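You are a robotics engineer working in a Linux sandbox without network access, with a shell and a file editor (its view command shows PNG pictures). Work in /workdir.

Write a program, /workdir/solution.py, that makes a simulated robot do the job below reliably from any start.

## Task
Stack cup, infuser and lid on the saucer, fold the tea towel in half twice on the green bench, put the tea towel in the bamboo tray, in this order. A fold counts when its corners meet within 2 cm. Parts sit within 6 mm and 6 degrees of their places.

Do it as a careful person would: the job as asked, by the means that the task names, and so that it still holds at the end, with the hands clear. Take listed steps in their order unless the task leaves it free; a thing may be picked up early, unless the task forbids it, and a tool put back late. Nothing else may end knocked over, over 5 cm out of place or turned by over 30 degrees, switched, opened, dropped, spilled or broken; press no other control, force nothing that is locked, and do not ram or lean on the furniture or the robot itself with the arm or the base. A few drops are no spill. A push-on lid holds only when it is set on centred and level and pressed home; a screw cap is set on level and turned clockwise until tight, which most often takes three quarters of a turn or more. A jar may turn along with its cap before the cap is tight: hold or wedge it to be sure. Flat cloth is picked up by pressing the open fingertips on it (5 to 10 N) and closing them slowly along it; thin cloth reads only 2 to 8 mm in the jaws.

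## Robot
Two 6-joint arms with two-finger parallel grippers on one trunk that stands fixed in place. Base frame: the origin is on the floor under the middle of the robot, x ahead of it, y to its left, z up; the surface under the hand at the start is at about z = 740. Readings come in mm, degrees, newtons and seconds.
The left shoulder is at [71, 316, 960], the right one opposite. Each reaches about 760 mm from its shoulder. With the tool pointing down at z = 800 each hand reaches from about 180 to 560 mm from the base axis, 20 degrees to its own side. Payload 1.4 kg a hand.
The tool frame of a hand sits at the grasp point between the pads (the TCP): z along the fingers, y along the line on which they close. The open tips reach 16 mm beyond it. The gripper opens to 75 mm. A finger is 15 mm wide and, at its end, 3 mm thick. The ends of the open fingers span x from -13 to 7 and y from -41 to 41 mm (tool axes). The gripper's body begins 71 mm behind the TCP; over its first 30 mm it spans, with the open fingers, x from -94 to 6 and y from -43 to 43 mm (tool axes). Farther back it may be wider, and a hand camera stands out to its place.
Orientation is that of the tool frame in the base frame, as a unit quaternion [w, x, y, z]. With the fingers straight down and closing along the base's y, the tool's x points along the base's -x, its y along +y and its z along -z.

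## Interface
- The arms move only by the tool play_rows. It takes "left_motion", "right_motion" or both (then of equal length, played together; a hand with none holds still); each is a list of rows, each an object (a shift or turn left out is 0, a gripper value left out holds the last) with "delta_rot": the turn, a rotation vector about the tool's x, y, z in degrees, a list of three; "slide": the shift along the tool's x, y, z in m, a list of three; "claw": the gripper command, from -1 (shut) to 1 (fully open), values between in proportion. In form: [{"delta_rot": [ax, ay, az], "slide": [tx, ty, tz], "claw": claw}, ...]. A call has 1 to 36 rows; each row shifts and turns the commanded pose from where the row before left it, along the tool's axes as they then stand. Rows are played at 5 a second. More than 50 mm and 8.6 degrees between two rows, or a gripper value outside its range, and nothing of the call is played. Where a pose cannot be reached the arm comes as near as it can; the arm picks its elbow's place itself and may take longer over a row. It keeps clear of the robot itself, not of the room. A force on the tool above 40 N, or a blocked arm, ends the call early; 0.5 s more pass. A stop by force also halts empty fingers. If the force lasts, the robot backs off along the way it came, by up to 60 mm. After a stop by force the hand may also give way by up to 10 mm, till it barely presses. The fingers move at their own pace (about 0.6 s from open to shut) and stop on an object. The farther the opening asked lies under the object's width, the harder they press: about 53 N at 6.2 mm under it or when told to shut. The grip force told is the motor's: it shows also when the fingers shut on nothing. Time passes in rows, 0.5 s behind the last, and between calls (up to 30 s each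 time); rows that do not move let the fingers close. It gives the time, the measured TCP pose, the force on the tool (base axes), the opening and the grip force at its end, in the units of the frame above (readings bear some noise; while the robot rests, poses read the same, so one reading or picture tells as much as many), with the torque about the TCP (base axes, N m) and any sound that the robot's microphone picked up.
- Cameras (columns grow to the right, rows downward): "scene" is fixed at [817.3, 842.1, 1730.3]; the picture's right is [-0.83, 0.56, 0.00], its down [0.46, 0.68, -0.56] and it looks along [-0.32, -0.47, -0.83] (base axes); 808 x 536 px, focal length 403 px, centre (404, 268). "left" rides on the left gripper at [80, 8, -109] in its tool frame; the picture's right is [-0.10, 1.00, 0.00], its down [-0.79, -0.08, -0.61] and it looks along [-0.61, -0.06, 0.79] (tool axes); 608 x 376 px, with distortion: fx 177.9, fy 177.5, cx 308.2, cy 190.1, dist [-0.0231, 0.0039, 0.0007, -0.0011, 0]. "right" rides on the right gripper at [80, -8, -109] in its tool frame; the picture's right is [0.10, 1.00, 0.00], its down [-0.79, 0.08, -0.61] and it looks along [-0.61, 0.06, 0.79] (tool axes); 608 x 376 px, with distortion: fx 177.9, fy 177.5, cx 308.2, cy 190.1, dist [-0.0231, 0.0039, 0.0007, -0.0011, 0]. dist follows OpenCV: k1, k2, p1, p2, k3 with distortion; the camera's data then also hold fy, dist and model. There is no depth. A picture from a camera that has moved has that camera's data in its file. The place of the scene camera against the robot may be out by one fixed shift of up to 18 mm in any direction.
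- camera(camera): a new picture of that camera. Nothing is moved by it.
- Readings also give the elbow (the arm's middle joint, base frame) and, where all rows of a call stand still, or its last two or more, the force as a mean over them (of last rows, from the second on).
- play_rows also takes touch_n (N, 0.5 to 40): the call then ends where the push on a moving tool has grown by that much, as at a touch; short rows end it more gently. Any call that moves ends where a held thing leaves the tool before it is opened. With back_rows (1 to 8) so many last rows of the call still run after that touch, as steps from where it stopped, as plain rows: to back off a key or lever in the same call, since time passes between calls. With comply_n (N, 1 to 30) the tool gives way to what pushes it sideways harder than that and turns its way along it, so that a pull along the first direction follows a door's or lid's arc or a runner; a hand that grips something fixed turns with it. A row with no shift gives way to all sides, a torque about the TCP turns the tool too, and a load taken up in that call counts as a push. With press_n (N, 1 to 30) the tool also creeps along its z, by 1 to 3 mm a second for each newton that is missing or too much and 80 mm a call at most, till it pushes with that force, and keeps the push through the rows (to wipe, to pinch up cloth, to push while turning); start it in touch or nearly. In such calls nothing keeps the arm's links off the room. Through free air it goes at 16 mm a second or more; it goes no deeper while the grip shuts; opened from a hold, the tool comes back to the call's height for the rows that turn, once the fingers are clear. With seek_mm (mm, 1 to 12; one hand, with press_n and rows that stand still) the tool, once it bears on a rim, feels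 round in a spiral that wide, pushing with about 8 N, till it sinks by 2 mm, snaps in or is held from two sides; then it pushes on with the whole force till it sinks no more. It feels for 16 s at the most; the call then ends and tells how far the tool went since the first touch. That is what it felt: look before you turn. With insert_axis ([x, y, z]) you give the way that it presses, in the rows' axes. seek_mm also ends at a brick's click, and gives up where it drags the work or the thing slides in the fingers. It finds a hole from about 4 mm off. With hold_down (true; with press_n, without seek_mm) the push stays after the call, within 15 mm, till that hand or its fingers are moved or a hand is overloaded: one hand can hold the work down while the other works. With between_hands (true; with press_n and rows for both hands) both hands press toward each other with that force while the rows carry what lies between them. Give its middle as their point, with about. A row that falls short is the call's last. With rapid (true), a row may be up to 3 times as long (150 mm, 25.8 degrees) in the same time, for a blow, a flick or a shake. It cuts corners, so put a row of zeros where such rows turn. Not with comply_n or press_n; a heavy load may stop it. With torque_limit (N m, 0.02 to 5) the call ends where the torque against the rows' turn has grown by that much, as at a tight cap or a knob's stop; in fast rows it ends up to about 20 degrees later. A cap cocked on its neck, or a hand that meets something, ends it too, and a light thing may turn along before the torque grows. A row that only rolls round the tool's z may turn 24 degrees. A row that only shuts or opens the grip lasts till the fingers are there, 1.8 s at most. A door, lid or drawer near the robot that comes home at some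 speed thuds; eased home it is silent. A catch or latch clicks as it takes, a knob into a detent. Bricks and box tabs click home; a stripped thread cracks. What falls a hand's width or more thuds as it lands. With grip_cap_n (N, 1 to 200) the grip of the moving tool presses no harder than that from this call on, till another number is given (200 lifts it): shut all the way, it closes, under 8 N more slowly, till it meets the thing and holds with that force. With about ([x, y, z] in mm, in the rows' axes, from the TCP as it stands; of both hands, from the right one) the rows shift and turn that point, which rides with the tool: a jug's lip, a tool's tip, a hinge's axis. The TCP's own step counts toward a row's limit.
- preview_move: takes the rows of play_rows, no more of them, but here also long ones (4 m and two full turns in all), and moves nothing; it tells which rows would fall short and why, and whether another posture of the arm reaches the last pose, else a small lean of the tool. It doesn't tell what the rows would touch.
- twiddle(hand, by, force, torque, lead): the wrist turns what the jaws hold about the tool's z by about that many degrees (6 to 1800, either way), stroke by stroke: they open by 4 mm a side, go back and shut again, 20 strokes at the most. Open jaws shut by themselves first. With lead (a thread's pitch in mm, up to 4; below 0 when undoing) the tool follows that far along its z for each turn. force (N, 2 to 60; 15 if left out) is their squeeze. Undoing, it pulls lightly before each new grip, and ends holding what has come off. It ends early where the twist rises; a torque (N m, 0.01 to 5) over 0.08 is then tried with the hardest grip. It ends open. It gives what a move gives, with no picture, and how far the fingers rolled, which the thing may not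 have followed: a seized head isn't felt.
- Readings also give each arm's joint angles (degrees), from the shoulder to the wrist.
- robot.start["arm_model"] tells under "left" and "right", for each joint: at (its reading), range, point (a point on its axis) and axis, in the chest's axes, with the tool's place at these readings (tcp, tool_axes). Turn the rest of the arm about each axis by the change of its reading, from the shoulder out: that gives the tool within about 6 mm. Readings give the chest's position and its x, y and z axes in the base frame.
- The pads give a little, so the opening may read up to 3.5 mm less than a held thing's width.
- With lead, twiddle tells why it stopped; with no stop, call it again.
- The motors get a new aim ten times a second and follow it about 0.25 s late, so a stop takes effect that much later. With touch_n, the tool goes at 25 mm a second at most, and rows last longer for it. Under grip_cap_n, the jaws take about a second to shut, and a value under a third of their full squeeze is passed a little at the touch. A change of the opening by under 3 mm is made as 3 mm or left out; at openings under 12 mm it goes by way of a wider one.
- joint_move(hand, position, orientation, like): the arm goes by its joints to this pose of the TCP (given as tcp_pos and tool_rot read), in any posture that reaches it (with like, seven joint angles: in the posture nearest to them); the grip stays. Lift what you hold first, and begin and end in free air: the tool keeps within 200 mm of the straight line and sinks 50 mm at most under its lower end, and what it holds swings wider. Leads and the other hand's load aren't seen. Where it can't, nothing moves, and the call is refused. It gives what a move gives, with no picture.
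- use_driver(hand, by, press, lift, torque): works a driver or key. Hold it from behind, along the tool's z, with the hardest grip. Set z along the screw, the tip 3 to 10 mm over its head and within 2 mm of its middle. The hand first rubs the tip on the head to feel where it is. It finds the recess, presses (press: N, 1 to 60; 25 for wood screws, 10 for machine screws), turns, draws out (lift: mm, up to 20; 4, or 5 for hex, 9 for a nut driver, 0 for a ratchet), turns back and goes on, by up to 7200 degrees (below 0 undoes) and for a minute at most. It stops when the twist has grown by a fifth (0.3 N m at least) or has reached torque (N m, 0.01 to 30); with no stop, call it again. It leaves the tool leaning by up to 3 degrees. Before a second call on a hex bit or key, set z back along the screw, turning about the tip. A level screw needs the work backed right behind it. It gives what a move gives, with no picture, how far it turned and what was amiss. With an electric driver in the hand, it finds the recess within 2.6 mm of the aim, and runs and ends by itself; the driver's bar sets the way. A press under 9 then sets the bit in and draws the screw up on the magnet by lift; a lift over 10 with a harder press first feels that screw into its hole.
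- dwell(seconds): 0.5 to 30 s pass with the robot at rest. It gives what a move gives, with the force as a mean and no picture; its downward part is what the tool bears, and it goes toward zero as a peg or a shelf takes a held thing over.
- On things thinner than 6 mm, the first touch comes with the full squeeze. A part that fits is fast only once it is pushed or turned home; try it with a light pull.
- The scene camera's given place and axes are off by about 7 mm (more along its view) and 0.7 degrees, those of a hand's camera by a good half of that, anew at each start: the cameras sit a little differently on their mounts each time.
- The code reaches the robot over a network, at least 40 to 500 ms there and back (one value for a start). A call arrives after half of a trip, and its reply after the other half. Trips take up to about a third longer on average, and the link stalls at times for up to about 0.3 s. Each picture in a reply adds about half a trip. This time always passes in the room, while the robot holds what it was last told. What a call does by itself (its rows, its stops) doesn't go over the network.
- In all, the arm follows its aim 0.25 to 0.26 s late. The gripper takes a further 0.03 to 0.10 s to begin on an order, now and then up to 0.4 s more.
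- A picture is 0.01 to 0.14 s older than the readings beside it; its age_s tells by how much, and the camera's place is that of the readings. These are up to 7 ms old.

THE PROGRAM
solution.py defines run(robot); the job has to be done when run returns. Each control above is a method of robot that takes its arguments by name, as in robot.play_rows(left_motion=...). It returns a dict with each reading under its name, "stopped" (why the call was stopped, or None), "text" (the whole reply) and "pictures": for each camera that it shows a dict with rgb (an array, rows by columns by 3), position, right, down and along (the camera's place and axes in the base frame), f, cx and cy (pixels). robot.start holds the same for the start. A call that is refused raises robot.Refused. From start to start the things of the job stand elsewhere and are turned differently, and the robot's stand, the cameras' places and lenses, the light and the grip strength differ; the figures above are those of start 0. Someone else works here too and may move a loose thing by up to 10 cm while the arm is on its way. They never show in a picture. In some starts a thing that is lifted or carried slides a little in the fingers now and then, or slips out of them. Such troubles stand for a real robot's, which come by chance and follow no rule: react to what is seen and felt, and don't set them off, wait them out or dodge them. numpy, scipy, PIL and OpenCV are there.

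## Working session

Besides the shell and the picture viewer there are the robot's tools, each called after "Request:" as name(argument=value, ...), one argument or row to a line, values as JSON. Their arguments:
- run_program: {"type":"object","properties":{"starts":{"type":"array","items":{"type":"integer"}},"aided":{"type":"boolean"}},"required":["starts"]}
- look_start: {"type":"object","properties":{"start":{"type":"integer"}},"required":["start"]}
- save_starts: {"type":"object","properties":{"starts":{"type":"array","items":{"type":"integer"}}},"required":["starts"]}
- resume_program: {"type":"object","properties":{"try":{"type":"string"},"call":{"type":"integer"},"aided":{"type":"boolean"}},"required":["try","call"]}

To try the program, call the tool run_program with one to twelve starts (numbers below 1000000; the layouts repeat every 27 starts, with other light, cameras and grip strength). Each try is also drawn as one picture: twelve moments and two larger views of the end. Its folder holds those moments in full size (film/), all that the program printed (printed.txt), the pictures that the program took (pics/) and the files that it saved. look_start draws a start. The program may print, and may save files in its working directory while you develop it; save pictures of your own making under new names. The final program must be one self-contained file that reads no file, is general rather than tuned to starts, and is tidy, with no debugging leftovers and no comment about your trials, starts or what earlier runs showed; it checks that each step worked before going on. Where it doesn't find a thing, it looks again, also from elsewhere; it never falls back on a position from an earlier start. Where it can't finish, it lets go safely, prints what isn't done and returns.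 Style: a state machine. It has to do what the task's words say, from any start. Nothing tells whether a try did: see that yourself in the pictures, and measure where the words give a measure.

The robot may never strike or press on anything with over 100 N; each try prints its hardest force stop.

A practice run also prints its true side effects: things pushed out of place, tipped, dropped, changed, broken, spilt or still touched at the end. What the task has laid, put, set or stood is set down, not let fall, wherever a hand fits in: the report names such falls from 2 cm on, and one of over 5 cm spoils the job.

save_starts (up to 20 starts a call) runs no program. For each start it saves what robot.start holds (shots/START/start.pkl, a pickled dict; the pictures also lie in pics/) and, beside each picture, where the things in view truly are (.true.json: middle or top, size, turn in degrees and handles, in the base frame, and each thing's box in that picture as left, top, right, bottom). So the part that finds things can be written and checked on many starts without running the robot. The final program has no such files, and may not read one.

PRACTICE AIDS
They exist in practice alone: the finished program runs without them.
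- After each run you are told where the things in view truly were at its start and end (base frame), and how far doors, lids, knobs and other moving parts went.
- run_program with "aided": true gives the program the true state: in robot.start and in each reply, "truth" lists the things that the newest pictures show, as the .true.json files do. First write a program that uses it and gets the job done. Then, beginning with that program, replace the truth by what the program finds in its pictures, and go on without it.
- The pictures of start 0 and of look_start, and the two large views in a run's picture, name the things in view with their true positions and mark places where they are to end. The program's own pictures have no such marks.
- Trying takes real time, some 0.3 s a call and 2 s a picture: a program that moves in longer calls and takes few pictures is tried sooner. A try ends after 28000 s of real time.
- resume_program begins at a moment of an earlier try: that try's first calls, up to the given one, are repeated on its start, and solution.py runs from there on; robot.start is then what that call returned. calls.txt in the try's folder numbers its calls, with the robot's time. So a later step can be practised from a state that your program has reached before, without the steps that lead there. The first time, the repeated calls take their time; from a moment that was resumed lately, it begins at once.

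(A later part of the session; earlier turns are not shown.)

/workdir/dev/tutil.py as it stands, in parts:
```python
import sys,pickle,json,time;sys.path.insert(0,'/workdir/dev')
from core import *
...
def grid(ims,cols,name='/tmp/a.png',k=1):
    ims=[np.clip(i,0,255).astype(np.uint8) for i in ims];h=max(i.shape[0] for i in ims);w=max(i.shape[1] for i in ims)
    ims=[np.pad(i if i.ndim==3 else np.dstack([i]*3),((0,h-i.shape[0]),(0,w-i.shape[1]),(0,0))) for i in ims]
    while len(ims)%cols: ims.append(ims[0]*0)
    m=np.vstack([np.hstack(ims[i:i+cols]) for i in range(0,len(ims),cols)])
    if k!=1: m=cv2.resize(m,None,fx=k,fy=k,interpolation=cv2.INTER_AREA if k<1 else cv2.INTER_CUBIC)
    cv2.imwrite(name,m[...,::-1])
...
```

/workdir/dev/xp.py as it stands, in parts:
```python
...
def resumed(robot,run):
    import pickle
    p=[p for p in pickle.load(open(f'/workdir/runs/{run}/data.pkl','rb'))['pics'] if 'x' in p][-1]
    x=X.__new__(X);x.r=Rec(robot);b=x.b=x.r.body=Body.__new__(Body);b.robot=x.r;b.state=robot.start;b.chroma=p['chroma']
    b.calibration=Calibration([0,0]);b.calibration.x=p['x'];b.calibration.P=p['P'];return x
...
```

View /tmp/a.png

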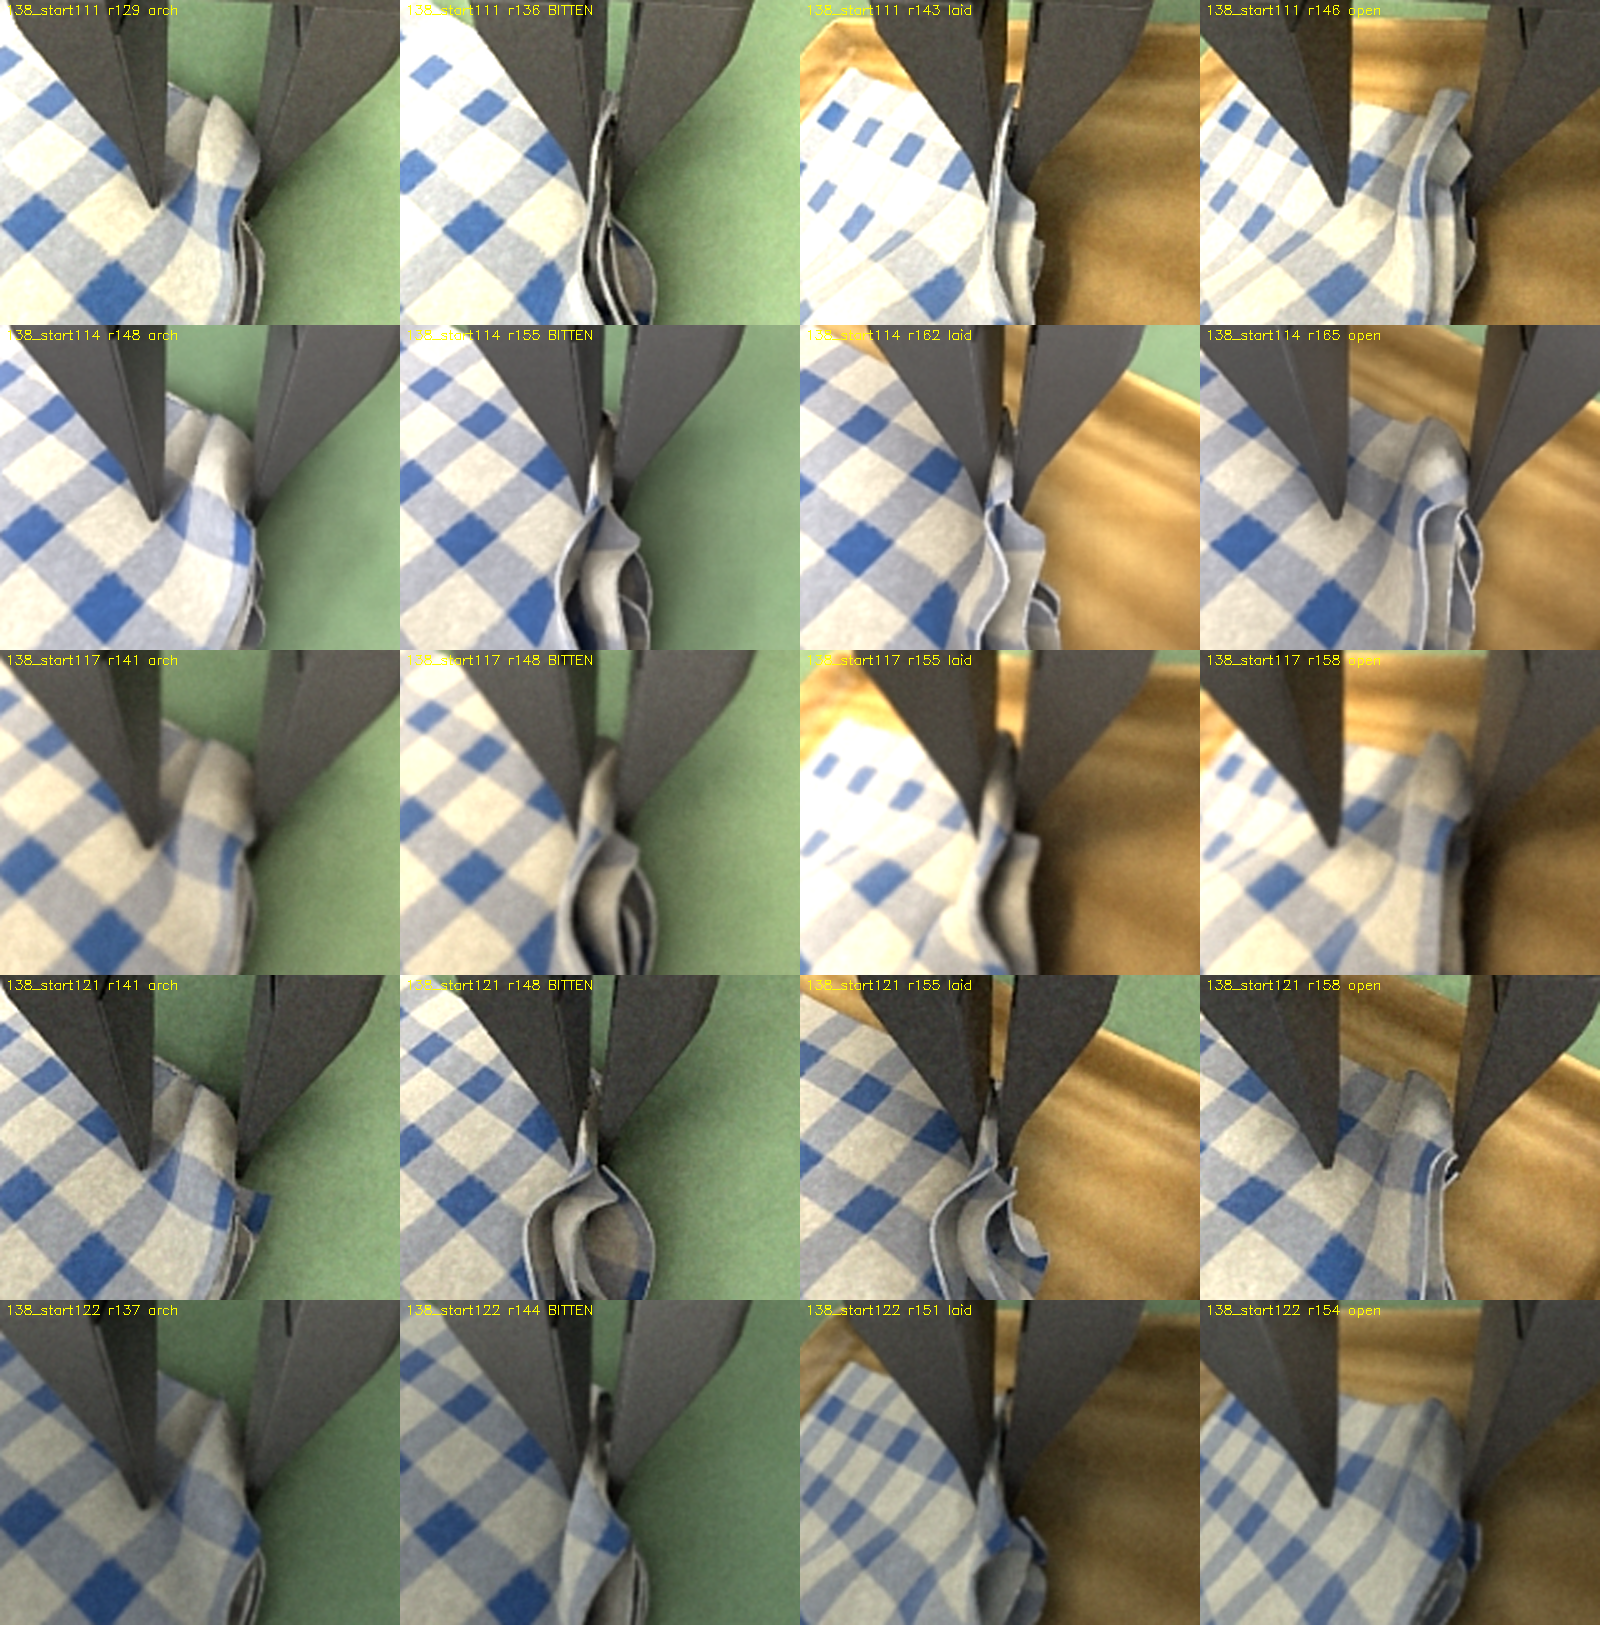

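```bash
cd /workdir; grep -h "aim" runs/13[18]_*/notes.txt | cut -c1-150; grep -h "aim\|easing\|way\|pressed" runs/138_start131/notes.txt | cut -c1-250; cat dev/tutil.py | head -40; python3 - <<'E'
import sys,glob;sys.path.insert(0,'/workdir/dev')
from tutil import *
ims=[]
for run in ('138_start108','138_start111'):
    d=pickle.load(open(f'/workdir/runs/{run}/data.pkl','rb'));P=d['pics']
    print([(p['cam'][0],p['call'],p['tag']) for p in P][:32])
    i=min(k for k,p in enumerate(P) if p['tag']=='ledge')
    j=min(k for k,p in enumerate(P) if p['tag']=='pressed' and p['call']>(30 if run[-2:]=='08' else 15))
    for p in (P[j-3],P[j-2],P[i-2],P[i-1]):
        im=np.ascontiguousarray(np.array(p['rgb'])[::-1,::-1]);cv2.putText(im,f"{run} {p['cam'][0]}{p['call']}",(5,14),0,.45,(255,255,0),1);ims.append(im)
grid(ims,2)
E
```

```text
[33 28] aim [334.3,-21.8,740.0] [581.0,-15.9,740.0] [13.3,18.1]
[34 26] aim [342.6,-206.1,740.0] [587.4,-196.0,740.0] [15.7,18.5]
[32 28] aim [340.1,24.5,740.0] [585.8,47.3,740.0] [12.0,18.3]
[32 24] aim [334.8,-118.9,740.0] [581.9,-107.8,740.0] [14.3,18.0]
[33 28] aim [332.2,38.4,740.0] [577.4,23.4,740.0] [14.9,10.9]
[15 9] aim [349.6,-1.5,740.0] [587.3,4.1,740.0] [15.7,18.0]
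[34 25] aim [337.0,-74.5,740.0] [581.5,-72.3,740.0] [11.1,18.2]
[34 24] aim [333.0,3.6,740.0] [580.9,-2.5,740.0] [17.3,18.4]
[34 24] aim [334.2,-76.6,740.0] [577.9,-48.7,740.0] [6.9,17.7]
[34 32] aim [332.6,-0.3,740.0] [577.5,-13.8,740.0] [16.1,17.6]
[15 10] aim [331.4,37.1,740.0] [562.4,-26.1,740.0] [16.5,17.7]
[34 34] aim [349.1,-152.7,740.0] [596.2,-158.2,740.0] [16.8,17.6]
[21 22] pressed [0.6,-0.6,-1.8] [-0.4,-1.1,1.9]
[34 34] aim [349.1,-152.7,740.0] [596.2,-158.2,740.0] [16.8,17.6]
[40 45] pressed [-0.7,-1.3,1.0] [5.2,0.8,5.0]
[44 52] way -15 0 0 0
[45 52] way -15 0 0 25
[46 52] way -15 0 25 0
[47 52] way -15 0 25 25
[48 52] way -15 0 50 0
[49 52] way -15 12 0 0
[50 52] way -15 0 50 25
[51 52] way -15 0 75 0
[52 52] way -15 12 0 25
[53 52] way -15 12 25 0
[54 52] way -15 12 25 25
[55 52] way -15 12 50 0
[56 52] way -15 24 0 0
[57 52] easing 75.00 [517.0,-24.2,0.0] {'left': 24, 'right': 0} [-4.8,21.6,25.1,21.6,21.6,21.6,21.6,21.6,21.6,-0.1,-0.1] [-6.0,-6.9,-3.5,-0.1,-0.1,-0.1,-0.1,-0.1,-6.9,-10.3,-13.6]
[90 106] pressed [0.3,-2.3,0.6] [-0.3,0.9,2.5]
[96 114] pressed [-0.2,-0.0,0.4] [-0.3,1.5,1.5]
[103 122] pressed [-2.4,0.5,0.6] [-1.4,-0.5,1.4]
[110 131] pressed [0.5,-1.3,0.6] [-0.4,0.6,1.3]
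[117 140] pressed [1.0,-1.7,0.7] [-0.8,0.3,1.6]
[123 153] easing 180.00 [355.6,-145.7,0.0] {'left': 0, 'right': 0} [-0.1,1.2,19.1,12.0,15.6,29.6,36.5,36.5,36.5] [5.4,0.1,10.7,3.6,14.2,28.0,34.7,34.7,31.3]
import sys,pickle,json,time;sys.path.insert(0,'/workdir/dev')
from core import *
np.set_printoptions(precision=2,suppress=True,linewidth=200)
def campose(p):
    u,_,v=np.linalg.svd(np.c_[p['right'],p['down'],p['along']]);return Pose(np.array(p['position']),u@v)
def readpose(st,h,p=None):
    R=Rotation.from_quat(st[h+'_tool_rot'],scalar_first=True).as_matrix()
    return Pose(np.array(st[h+'_tcp_pos']),R)
def shot(s):
    d=pickle.load(open(f'/workdir/shots/{s}/start.pkl','rb'));T={}
    for c in['scene','left','right']:
        T.update({x['name']:x for x in json.load(open(f'/workdir/shots/{s}/pics/000_{c}.true.json'))['things']})
    return d,T
def tr(r):
    t=r['truth'] if isinstance(r,dict) and 'truth' in r else r;t=t['things'] if isinstance(t,dict) and 'things' in t else t
    return {x['name']:x for x in t}
def grid(ims,cols,name='/tmp/a.png',k=1):
    ims=[np.clip(i,0,255).astype(np.uint8) for i in ims];h=max(i.shape[0] for i in ims);w=max(i.shape[1] for i in ims)
    ims=[np.pad(i if i.ndim==3 else np.dstack([i]*3),((0,h-i.shape[0]),(0,w-i.shape[1]),(0,0))) for i in ims]
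    while len(ims)%cols: ims.append(ims[0]*0)
    m=np.vstack([np.hstack(ims[i:i+cols]) for i in range(0,len(ims),cols)])
    if k!=1: m=cv2.resize(m,None,fx=k,fy=k,interpolation=cv2.INTER_AREA if k<1 else cv2.INTER_CUBIC)
    cv2.imwrite(name,m[...,::-1])
def dots(im,uv,col=(255,0,0),r=1):
    for u in np.reshape(uv,(-1,2)): cv2.circle(im,(int(round(np.clip(u[0],-999,9999))),int(round(np.clip(u[1],-999,9999)))),r,col,-1)
NAMES={'saucer':'SAUCER','infuser cup':'CUP','cup lid':'LID','steel infuser':'INFUSER'}
def true_foot(T,n):
    c=np.array(T[n]['centre'],float);c[2]=T[n]['foot_top_z'][0]
    return c-15*towards(T[n]['yaw']) if n=='infuser cup' else c
def replay(run):
    import glob
    d=pickle.load(open(sorted(glob.glob(f'/workdir/runs/{run}*/data.pkl'),key=len)[0],'rb'));st=d['start']
    class R:pass
    r=R();r.start=st;b=Body(r)
    for p in d['pics']:
        b.state=p['state'];yield b,p,b.develop(p['cam'],p)
def overlay(P,part,pose,k=4,half=70,reach=3,true=None):
    c=P.project(pose.apply([[0,0,part.height/2]]))[0].astype(int);o=c-half
    im=np.pad(np.clip(P.rgb*1.3,0,255).astype(np.uint8),((200,200),(200,200),(0,0)))[o[1]+200:o[1]+200+2*half,o[0]+200:o[0]+200+2*half]
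    im=cv2.resize(im,None,fx=k,fy=k,interpolation=cv2.INTER_CUBIC);f=lambda uv:(uv-o+.5)*k-.5
[('l', 3, ''), ('r', 4, ''), ('l', 7, 'state'), ('r', 8, 'state'), ('s', 9, 'state'), ('s', 10, 'FOUND'), ('l', 13, 'slide'), ('r', 14, 'slide'), ('s', 15, 'slide'), ('l', 25, 'state'), ('r', 26, 'state'), ('s', 27, 'state'), ('s', 28, 'FOUND'), ('l', 31, 'state'), ('r', 32, 'state'), ('s', 33, 'state'), ('l', 41, 'pressed'), ('r', 42, 'pressed'), ('s', 43, 'pressed'), ('l', 54, 'station'), ('r', 55, 'station'), ('s', 56, 'ledge'), ('l', 63, 'state'), ('r', 64, 'state'), ('s', 65, 'state'), ('s', 66, 'FOUND'), ('l', 69, 'state'), ('r', 70, 'state'), ('s', 71, 'state'), ('r', 77, 'pressed'), ('r', 82, 'pressed'), ('r', 89, 'pressed')]
[('l', 3, ''), ('r', 4, ''), ('l', 7, 'state'), ('r', 8, 'state'), ('s', 9, 'state'), ('s', 10, 'FOUND'), ('l', 13, 'state'), ('r', 14, 'state'), ('s', 15, 'state'), ('l', 23, 'pressed'), ('r', 24, 'pressed'), ('s', 25, 'pressed'), ('l', 36, 'station'), ('r', 37, 'station'), ('s', 38, 'ledge'), ('l', 41, 'ledge'), ('r', 42, 'ledge'), ('s', 43, 'ledge'), ('l', 46, 'ledge'), ('r', 47, 'ledge'), ('s', 48, 'ledge'), ('l', 51, 'ledge'), ('r', 52, 'ledge'), ('s', 53, 'ledge'), ('l', 56, 'ledge'), ('r', 57, 'ledge'), ('s', 58, 'ledge'), ('l', 61, 'ledge'), ('r', 62, 'ledge'), ('s', 63, 'ledge'), ('l', 66, 'ledge'), ('r', 67, 'ledge')]
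```

View /tmp/a.png

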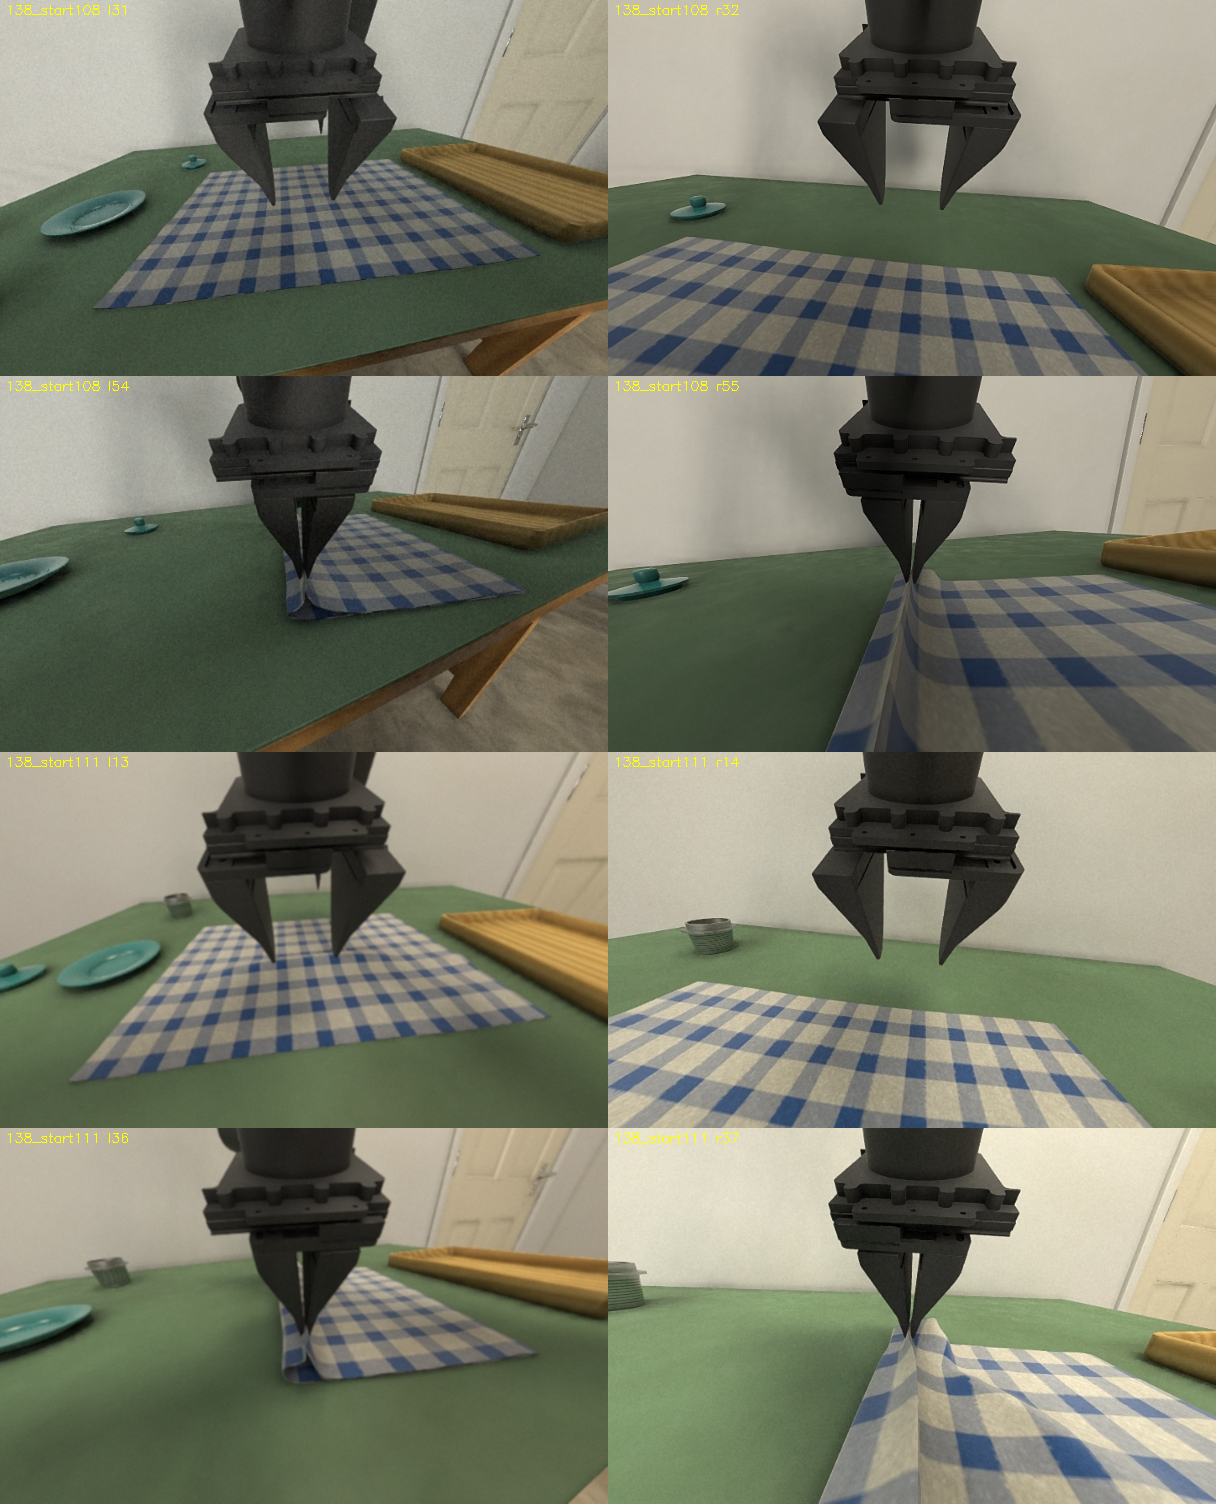

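```bash
cd /workdir; sed -n 1,175p src/b_pictures.py; cat src/a_geometry.py | sed -n 1,208p
```

```text
# ---------------------------------------------------------------------------- pictures

BEAM = np.array([[x, y, z] for x in (-100, 165) for y in (-440, 440) for z in (810, 872)], float)
FINGER_OUTER = np.array([[5.5, 21.7, -41.1], [5.5, 8.3, -9.1], [5.5, 3.0, 16.0], [5.5, 0.8, 16.0]])
FINGER_INNER = np.array([[-12.5, 0.0, 8.9], [-36.5, 0.0, -31.1]])
FINGER_HULL = np.array([[6, 0, 16], [6, 4, 16], [-9, 0, 16], [6, 0, -64], [6, 30, -60],
                        [-58, 0, -64], [-58, 30, -64]], float)
HAND_IN_PICTURE = np.array([[225, 376], [190, 325], [180, 275], [240, 254], [380, 254],
                            [440, 275], [430, 325], [395, 376]], np.int32)
FAINT = 0.7
ANY_EDGE = 0.3
CIRCLE = np.array([towards(angle) for angle in range(0, 360, 5)])


def lattice(limits, step):
    """The points of a regular grid that reaches so far to all sides of the origin."""
    axes = [np.arange(-(limit // step), limit // step + 1) * step for limit in limits]
    return np.stack(np.meshgrid(*axes), -1).reshape(-1, len(axes))


def ramp(values, low, high):
    return np.clip((values - low) / (high - low), 0, 1)


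def sample(image, pixels, outside=0.0):
    """Bilinear values of a float image at an array of pixel positions."""
    flat = pixels.reshape(-1, pixels.shape[-2], 2).astype(np.float32)
    values = cv2.remap(image, flat, None, cv2.INTER_LINEAR, borderValue=(outside,) * 3)
    return values.reshape(pixels.shape[:-1] + image.shape[2:])


def greenest(chroma):
    """The greenest of the colours that fill a good part of a picture."""
    counts, cool, dull = np.histogram2d(*chroma.T, bins=80, range=[(-0.6, 1.0)] * 2)
    counts = cv2.boxFilter(counts, -1, (5, 5), normalize=False)
    peaks = (counts == cv2.dilate(counts, np.ones((7, 7)))) & (counts > 0.04 * len(chroma))
    rows, columns = np.nonzero(peaks | (counts == counts.max()))
    best = np.argmax(cool[rows] + dull[columns])
    return np.array([cool[rows[best]], dull[columns[best]]]) + 0.01


class Picture:
    """A picture with its lens, its camera's pose and maps of the colours that matter."""

    def __init__(self, data, pose, bench_chroma=None):
        self.pose = pose
        self.focal = np.array([data["f"], data.get("fy", data["f"])])
        self.centre = np.array([data["cx"], data["cy"]]) - 0.5
        self.dist = np.array(data.get("dist", np.zeros(5)), float)
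        self.rgb = np.asarray(data["rgb"], np.float32)
        self.clear = np.ones(self.rgb.shape[:2], np.float32)
        self.smooth = cv2.GaussianBlur(self.rgb, (0, 0), 0.7)
        self.grain = 1.0 + np.median(norm(self.smooth[2::3, ::3] - self.smooth[:-2:3, ::3]))
        level = np.log(self.smooth + 4)
        chroma = level[..., 1:2] - level[..., ::2]
        some, light = chroma[::3, ::3].reshape(-1, 2), level[::3, ::3].mean(-1).ravel()
        self.bench_chroma = greenest(some) if bench_chroma is None else bench_chroma
        self.bench_light = np.median(light)
        for radius in (0.09, 0.06):
            near = norm(some - self.bench_chroma) < radius
            if near.sum() > 300:
                self.bench_chroma = np.median(some[near], axis=0)
                self.bench_light = np.median(light[near])
        cool, dull = np.moveaxis(chroma - self.bench_chroma.astype(np.float32), -1, 0)
        self.dark = np.float32(self.bench_light) - level.mean(-1)
        self.green = ramp(np.hypot(cool, dull), 0.17, 0.09)
        self.foreign = 1 - self.green
        self.teal = ramp(cool, -0.06, 0.06) * ramp(dull, -0.07, -0.14) * ramp(dull, -0.40, -0.32)
        self.grey = ramp(np.hypot(cool + 0.2, dull + 0.2), 0.19, 0.11)
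        self.warm = ramp(cool, -0.06, -0.14)
        self.blue = ramp(dull, -0.29, -0.37)
        self.wood = ramp(cool, -0.15, -0.25) * ramp(dull, 0.0, 0.1)
        self.cloth = self.foreign * (1 - self.wood) * np.maximum(self.blue, ramp(dull, -0.02, -0.08))

    def project(self, points, pose=None):
        """Pixels of points; those out of the lens's field come far outside the picture."""
        pose = self.pose if pose is None else pose
        local = (np.asarray(points, float) - pose.p) @ pose.R
        depth = np.maximum(local[..., 2], 1e-3)
        x, y = local[..., 0] / depth, local[..., 1] / depth
        r2 = np.minimum(x * x + y * y, 9.0)
        k1, k2, p1, p2, k3 = self.dist
        gain = 1 + r2 * (k1 + r2 * (k2 + r2 * k3))
        x, y = np.clip(x, -9, 9), np.clip(y, -9, 9)
        bent = np.stack([x * gain + 2 * p1 * x * y + p2 * (r2 + 2 * x * x),
                         y * gain + 2 * p2 * x * y + p1 * (r2 + 2 * y * y)], -1)
        return bent * self.focal + self.centre

    def rays(self, pixels):
        """Unit directions of pixels, in the camera's axes."""
        bent = (np.asarray(pixels, float) - self.centre) / self.focal
        flat = cv2.undistortPoints(bent[:, None], np.eye(3), self.dist)[:, 0]
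        return unit(np.c_[flat, np.ones(len(flat))])

    def bench_border(self):
        """Rays of the pixels at which the outline of all that is green ends in plain view."""
        green = (cv2.GaussianBlur(self.green * self.clear, (0, 0), 1.0) > 0.5).astype(np.uint8)
        count, labels, stats, _ = cv2.connectedComponentsWithStats(green)
        large = stats[:, cv2.CC_STAT_AREA] > 0.04 * green.sum()
        large[0] = False
        contours = cv2.findContours(large[labels].astype(np.uint8), cv2.RETR_EXTERNAL,
                                    cv2.CHAIN_APPROX_NONE)[0]
        if not contours:
            return np.zeros((0, 3))
        pixels = np.vstack(contours)[::3, 0]
        rays = self.rays(pixels)
        flat = (rays[:, :2] / rays[:, 2:] * self.focal).astype(np.float32)
        hull = cv2.convexHull(flat)
        outermost = np.array([cv2.pointPolygonTest(hull, p, True) < 3 for p in flat.tolist()])
        inner = cv2.erode(self.clear, np.ones((7, 7)), borderValue=0)
        return rays[outermost & (inner[pixels[:, 1], pixels[:, 0]] > 0)]

    def sees(self, points):
        return sample(self.clear, self.project(points))

    def hide(self, points, margin=0, pose=None):
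        """Leave out what lies behind the convex hull of these points."""
        hull = cv2.convexHull(np.round(self.project(points, pose)).astype(np.int32))
        cv2.fillConvexPoly(self.clear, hull, 0.0)
        if margin:
            cv2.polylines(self.clear, [hull], True, 0.0, 2 * margin)

    def hide_balls(self, some):
        for *centre, radius in some:
            ray = centre - self.pose.p
            if ray @ self.pose.R[:, 2] > max(0.3 * norm(ray), radius):
                across = unit(np.cross(ray, self.pose.R[:, 1]))
                plane = np.array([across, np.cross(unit(ray), across)])
                self.hide(centre + (radius + 6) * CIRCLE[::6, :2] @ plane)

    def hide_beam(self):
        steps = np.linspace(0, 1, 12)[:, None, None]
        points = (BEAM[:, None, None] * steps + BEAM * (1 - steps)).reshape(-1, 3)
        local = self.pose.inverse().apply(points)
        ahead = points[local[:, 2] > 0.35 * norm(local)]
        if len(ahead) > 2:
            self.hide(ahead, 5)

    def hide_hand(self, mount, opening):
        cv2.fillPoly(self.clear, [HAND_IN_PICTURE], 0.0)
        for side in (1, -1):
            self.hide((FINGER_HULL + [0, opening / 2, 0]) * [1, side, 1], 2, mount)

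    def across(self, points, onward, pose=None):
        """The pixels of points on a line, and its normals there: to the right of its way."""
        pixels = self.project(points, pose)
        return pixels, unit(self.project(onward, pose) - pixels)[:, ::-1] * [-1, 1]

    def edginess(self, pixels, normal, inside):
        """How much pixels lie on an edge across these normals, with one kind of pixel behind it."""
        change = sample(self.smooth, pixels + normal) - sample(self.smooth, pixels - normal)
        step = sample(inside, pixels - 1.5 * normal) - sample(inside, pixels + 1.5 * normal)
        return np.sqrt(norm(change)) * (ANY_EDGE + np.clip(step, 0, 1)) * sample(self.clear, pixels)

    def edges(self, points, onward, reach, inside, pose=None, outermost=False, strict=True):
        """Look across a predicted line for edges with one kind of pixel on their left; unless
        strict, others will do too. onward holds points a little farther along the line.

        Returns which points found their edge, the edges' pixels and the line's normals."""
        pixels, normal = self.across(points, onward, pose)
        along = normal[:, ::-1] * [1, -1]
        offsets = np.arange(-2 * reach - 10, 2 * reach + 11) / 2
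        lines = pixels[:, None] + offsets[None, :, None] * normal[:, None]

        def band(image):
            return sum(sample(image, lines + k * along[:, None]) for k in (-1, 0, 1)) / 3

        slope = norm(gaussian_filter1d(band(self.rgb), 1.4, axis=1, order=1))
        share = uniform_filter1d(band(inside), 3, axis=1)
        step = np.clip(np.roll(share, 4, axis=1) - np.roll(share, -4, axis=1), 0, 1)
        valid = (slope >= np.roll(slope, 1, axis=1)) & (slope > np.roll(slope, -1, axis=1))
        valid &= (abs(offsets) <= reach) & (slope > 1)
        valid &= uniform_filter1d(band(self.clear), 13 if strict else 7, axis=1) > 0.99
"""Stack a tea set on its saucer, fold a tea towel twice and lay it in the tray.

All lengths are in mm and all angles in degrees. The arms' readings are off by some degrees,
so every picture also refines a model of those errors against the edges of the bench, and all
planning is done in the corrected frame.
"""
from collections import Counter, namedtuple
from itertools import product

import cv2
import numpy as np
from scipy.ndimage import gaussian_filter1d, uniform_filter1d
from scipy.spatial.transform import Rotation

HANDS = ("left", "right")
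UP = np.array([0.0, 0.0, 1.0])
BENCH_Z = 740.0
BENCH_HALF = np.array([350.0, 600.0])


# ---------------------------------------------------------------------------- geometry

def rot_x(angle):
    c, s = np.cos(np.radians(angle)), np.sin(np.radians(angle))
    return np.array([[1, 0, 0], [0, c, -s], [0, s, c]])


def rot_y(angle):
    c, s = np.cos(np.radians(angle)), np.sin(np.radians(angle))
    return np.array([[c, 0, s], [0, 1, 0], [-s, 0, c]])


def rot_z(angle):
    c, s = np.cos(np.radians(angle)), np.sin(np.radians(angle))
    return np.array([[c, -s, 0], [s, c, 0], [0, 0, 1]])


def turn(vector):
    """Rotation matrix of a rotation vector."""
    return cv2.Rodrigues(np.radians(np.asarray(vector, float)))[0]


def turn_of(matrix):
    """Rotation vector of a rotation matrix."""
    return Rotation.from_matrix(matrix).as_rotvec(degrees=True)


def norm(vector):
    return np.linalg.norm(vector, axis=-1)


def unit(vector):
    vector = np.asarray(vector, float)
    return vector / (norm(vector)[..., None] + 1e-12)


def heading(vector):
    return np.degrees(np.arctan2(vector[1], vector[0]))


def towards(angle):
    return rot_z(angle)[:, 0]


def wrap(angle):
    return (angle + 180) % 360 - 180


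def at(point, height):
    """The point that lies a given height over the bench at this place."""
    return np.array([point[0], point[1], BENCH_Z + height])


def pointing_down(yaw=0.0, tilt=0.0, lean=0.0):
    """Tool axes with the fingers down, swung forward by tilt and sideways by lean."""
    return rot_z(yaw) @ rot_y(180 - tilt) @ rot_x(lean)


class Pose(namedtuple("Pose", "p R")):
    def __matmul__(self, other):
        return Pose(self.p + self.R @ other.p, self.R @ other.R)

    def inverse(self):
        return Pose(-self.R.T @ self.p, self.R.T)

    def apply(self, points):
        return np.asarray(points, float) @ self.R.T + self.p

    def shifted(self, shift):
        return Pose(self.p + shift, self.R)

    def nudged(self, twist):
        return Pose(self.p + twist[:3], turn(twist[3:6]) @ self.R)

    def twist_to(self, other):
        return np.r_[other.p - self.p, turn_of(other.R @ self.R.T)]


def jacobian(function, x, step=1e-3):
    value = function(x)
    columns = [(function(x + step * e) - value) / step for e in np.eye(len(x))]
    return value, np.array(columns).T


def robust_fit(residuals, start, mean, prior, scale, rounds=4):
    """Minimise Cauchy-weighted residuals under a Gaussian prior (given as information).

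    Returns the optimum and the information that the residuals add there."""
    x = np.array(start, float)
    r, J = jacobian(residuals, x)
    for _ in range(rounds):
        weight = 1 / (1 + (r / scale) ** 2) / max(1.0, scale)
        information = J.T @ (J * weight[:, None])
        x = x - np.linalg.solve(information + prior, J.T @ (weight * r) + prior @ (x - mean))
        r = residuals(x)
    return x, information


# ---------------------------------------------------------------------------- the arms

SIDE = {"left": 1.0, "right": -1.0}
SHOULDER = {hand: np.array([60.0, 300.0 * side, 960.0]) for hand, side in SIDE.items()}
UPPER_ARM, FOREARM, WRIST = 264.0, np.array([-60.0, 0.0, 245.0]), 74.0
TOOL = np.array([44.0, 0.0, 166.3])
JOINT_LOW = np.array([-148.0, -88.0, 2.0, -88.0, 2.0, -118.0])
JOINT_HIGH = np.array([173.0, 118.0, 175.0, 88.0, 178.0, 118.0])
TIP = 16.0
FULL_OPENING = 75.0
CAMERA_MOUNT = {
    hand: Pose(np.array([80.0, 7.9 * side, -109.5]),
               rot_z(-90 + 5.6 * side) @ rot_x(37.76) @ rot_z(179.9))
    for hand, side in SIDE.items()}
FINGER_BALLS = np.array([[-2, 2, 8, 8], [-9, 4, -12, 15], [-18, 10, -36, 22], [-26, 12, -55, 26]])
HAND_BALLS = np.array([[88, 0, -119, 20], [52, 0, -119, 12], [18, 0, -119, 14], [-44, 0, -122, 36],
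                       [-20, 18, -84, 30], [-20, -18, -84, 30], [-68, 18, -84, 30],
                       [-68, -18, -84, 30]])
TOOL_BALLS = 2 * len(FINGER_BALLS) + len(HAND_BALLS)


def forward(hand, q):
    """The tool's pose and a point and axis for each joint."""
    sign = -SIDE[hand]
    R = rot_z(sign * q[0])
    p = SHOULDER[hand]
    points, axes = [p], [sign * UP]
    for link, angle in (([20.0, 0, 0], q[1]), ([0, 0, UPPER_ARM], q[2]), (FOREARM, q[3])):
        p, R = p + R @ link, R @ rot_y(angle)
        points.append(p)
        axes.append(R[:, 1])
    p = p + WRIST * R[:, 2]
    R = R @ rot_x(sign * (q[4] - 90))
    points += [p, p]
    axes += [sign * R[:, 0], sign * R[:, 2]]
    R = R @ rot_z(sign * q[5])
    return Pose(p + R @ TOOL, R), np.array(points), np.array(axes)


def inverse(hand, pose):
    """Joint angles for a tool pose, and by how far the pose lies beyond the arm's length."""
    sign = -SIDE[hand]
    wrist = pose.p - pose.R @ TOOL - SHOULDER[hand]
    azimuth = heading(wrist)
    A = rot_z(-azimuth) @ pose.R
    swing = np.degrees(np.arcsin(np.clip(-A[1, 2], -1, 1)))
    pitch = np.degrees(np.arctan2(A[0, 2], A[2, 2])) % 360
    roll = heading(((rot_y(pitch) @ rot_x(swing)).T @ A)[:, 0])
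    out = norm(wrist[:2]) - 20 - WRIST * np.sin(np.radians(pitch))
    rise = wrist[2] - WRIST * np.cos(np.radians(pitch))
    fore, span = norm(FOREARM), np.hypot(out, rise)
    cosine = (span ** 2 - UPPER_ARM ** 2 - fore ** 2) / (2 * UPPER_ARM * fore)
    bend = np.arccos(np.clip(cosine, -1, 1))
    shoulder = np.degrees(np.arctan2(out, rise)
                          - np.arctan2(fore * np.sin(bend), UPPER_ARM + fore * np.cos(bend)))
    elbow = np.degrees(bend + np.arctan2(-FOREARM[0], FOREARM[2]))
    q = [sign * azimuth, shoulder, elbow, pitch - shoulder - elbow, 90 + sign * swing, sign * roll]
    return np.array(q), span - UPPER_ARM - fore


def in_reach(hand, pose, spare=12.0):
    """Whether the arm can take this pose with some length, and a few degrees, to spare."""
    q, beyond = inverse(hand, pose)
    return beyond < -spare and (q > JOINT_LOW + 6).all() and (q < JOINT_HIGH - 6).all()


def bearing(hand, point):
    return heading(point[:2] - SHOULDER[hand][:2])


def balls(hand, pose, opening):
    """Balls (x, y, z, radius) that cover the fingers, the hand and the arm, in this order."""
    _, points, axes = forward(hand, inverse(hand, pose)[0])
    finger = FINGER_BALLS + [0, opening / 2, 0, 0]
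    local = np.vstack([finger, finger * [1, -1, 1, 1], HAND_BALLS])
    steps = np.linspace(0, 1, 5)[:, None]
    arm = np.vstack([points[4] + 70 * SIDE[hand] * axes[4], points[4],
                     points[3] + steps * (points[2] - points[3]),
                     points[2] + steps * (points[1] - points[2])])
    radii = np.r_[local[:, 3], 38, 40, 45, 45, 50, 60, 60, 60, 45, 42, 42, 45]
    return np.c_[np.vstack([pose.apply(local[:, :3]), arm]), radii]


def gravity_torques(hand, q):
    """What the links' weight asks of the four middle joints, in N m."""
    tool, points, axes = forward(hand, q)
    centres = np.array([*((points[1:4] + points[2:5]) / 2), points[4] + 54 * tool.R[:, 2]])
    weights = 9.81e-3 * np.array([1.24, 0.85, 0.46, 1.1])
    arms = np.array([weights[j:] @ (centres[j:] - points[j + 1]) for j in range(4)])
    return arms[:, 0] * axes[1:5, 1] - arms[:, 1] * axes[1:5, 0]
```

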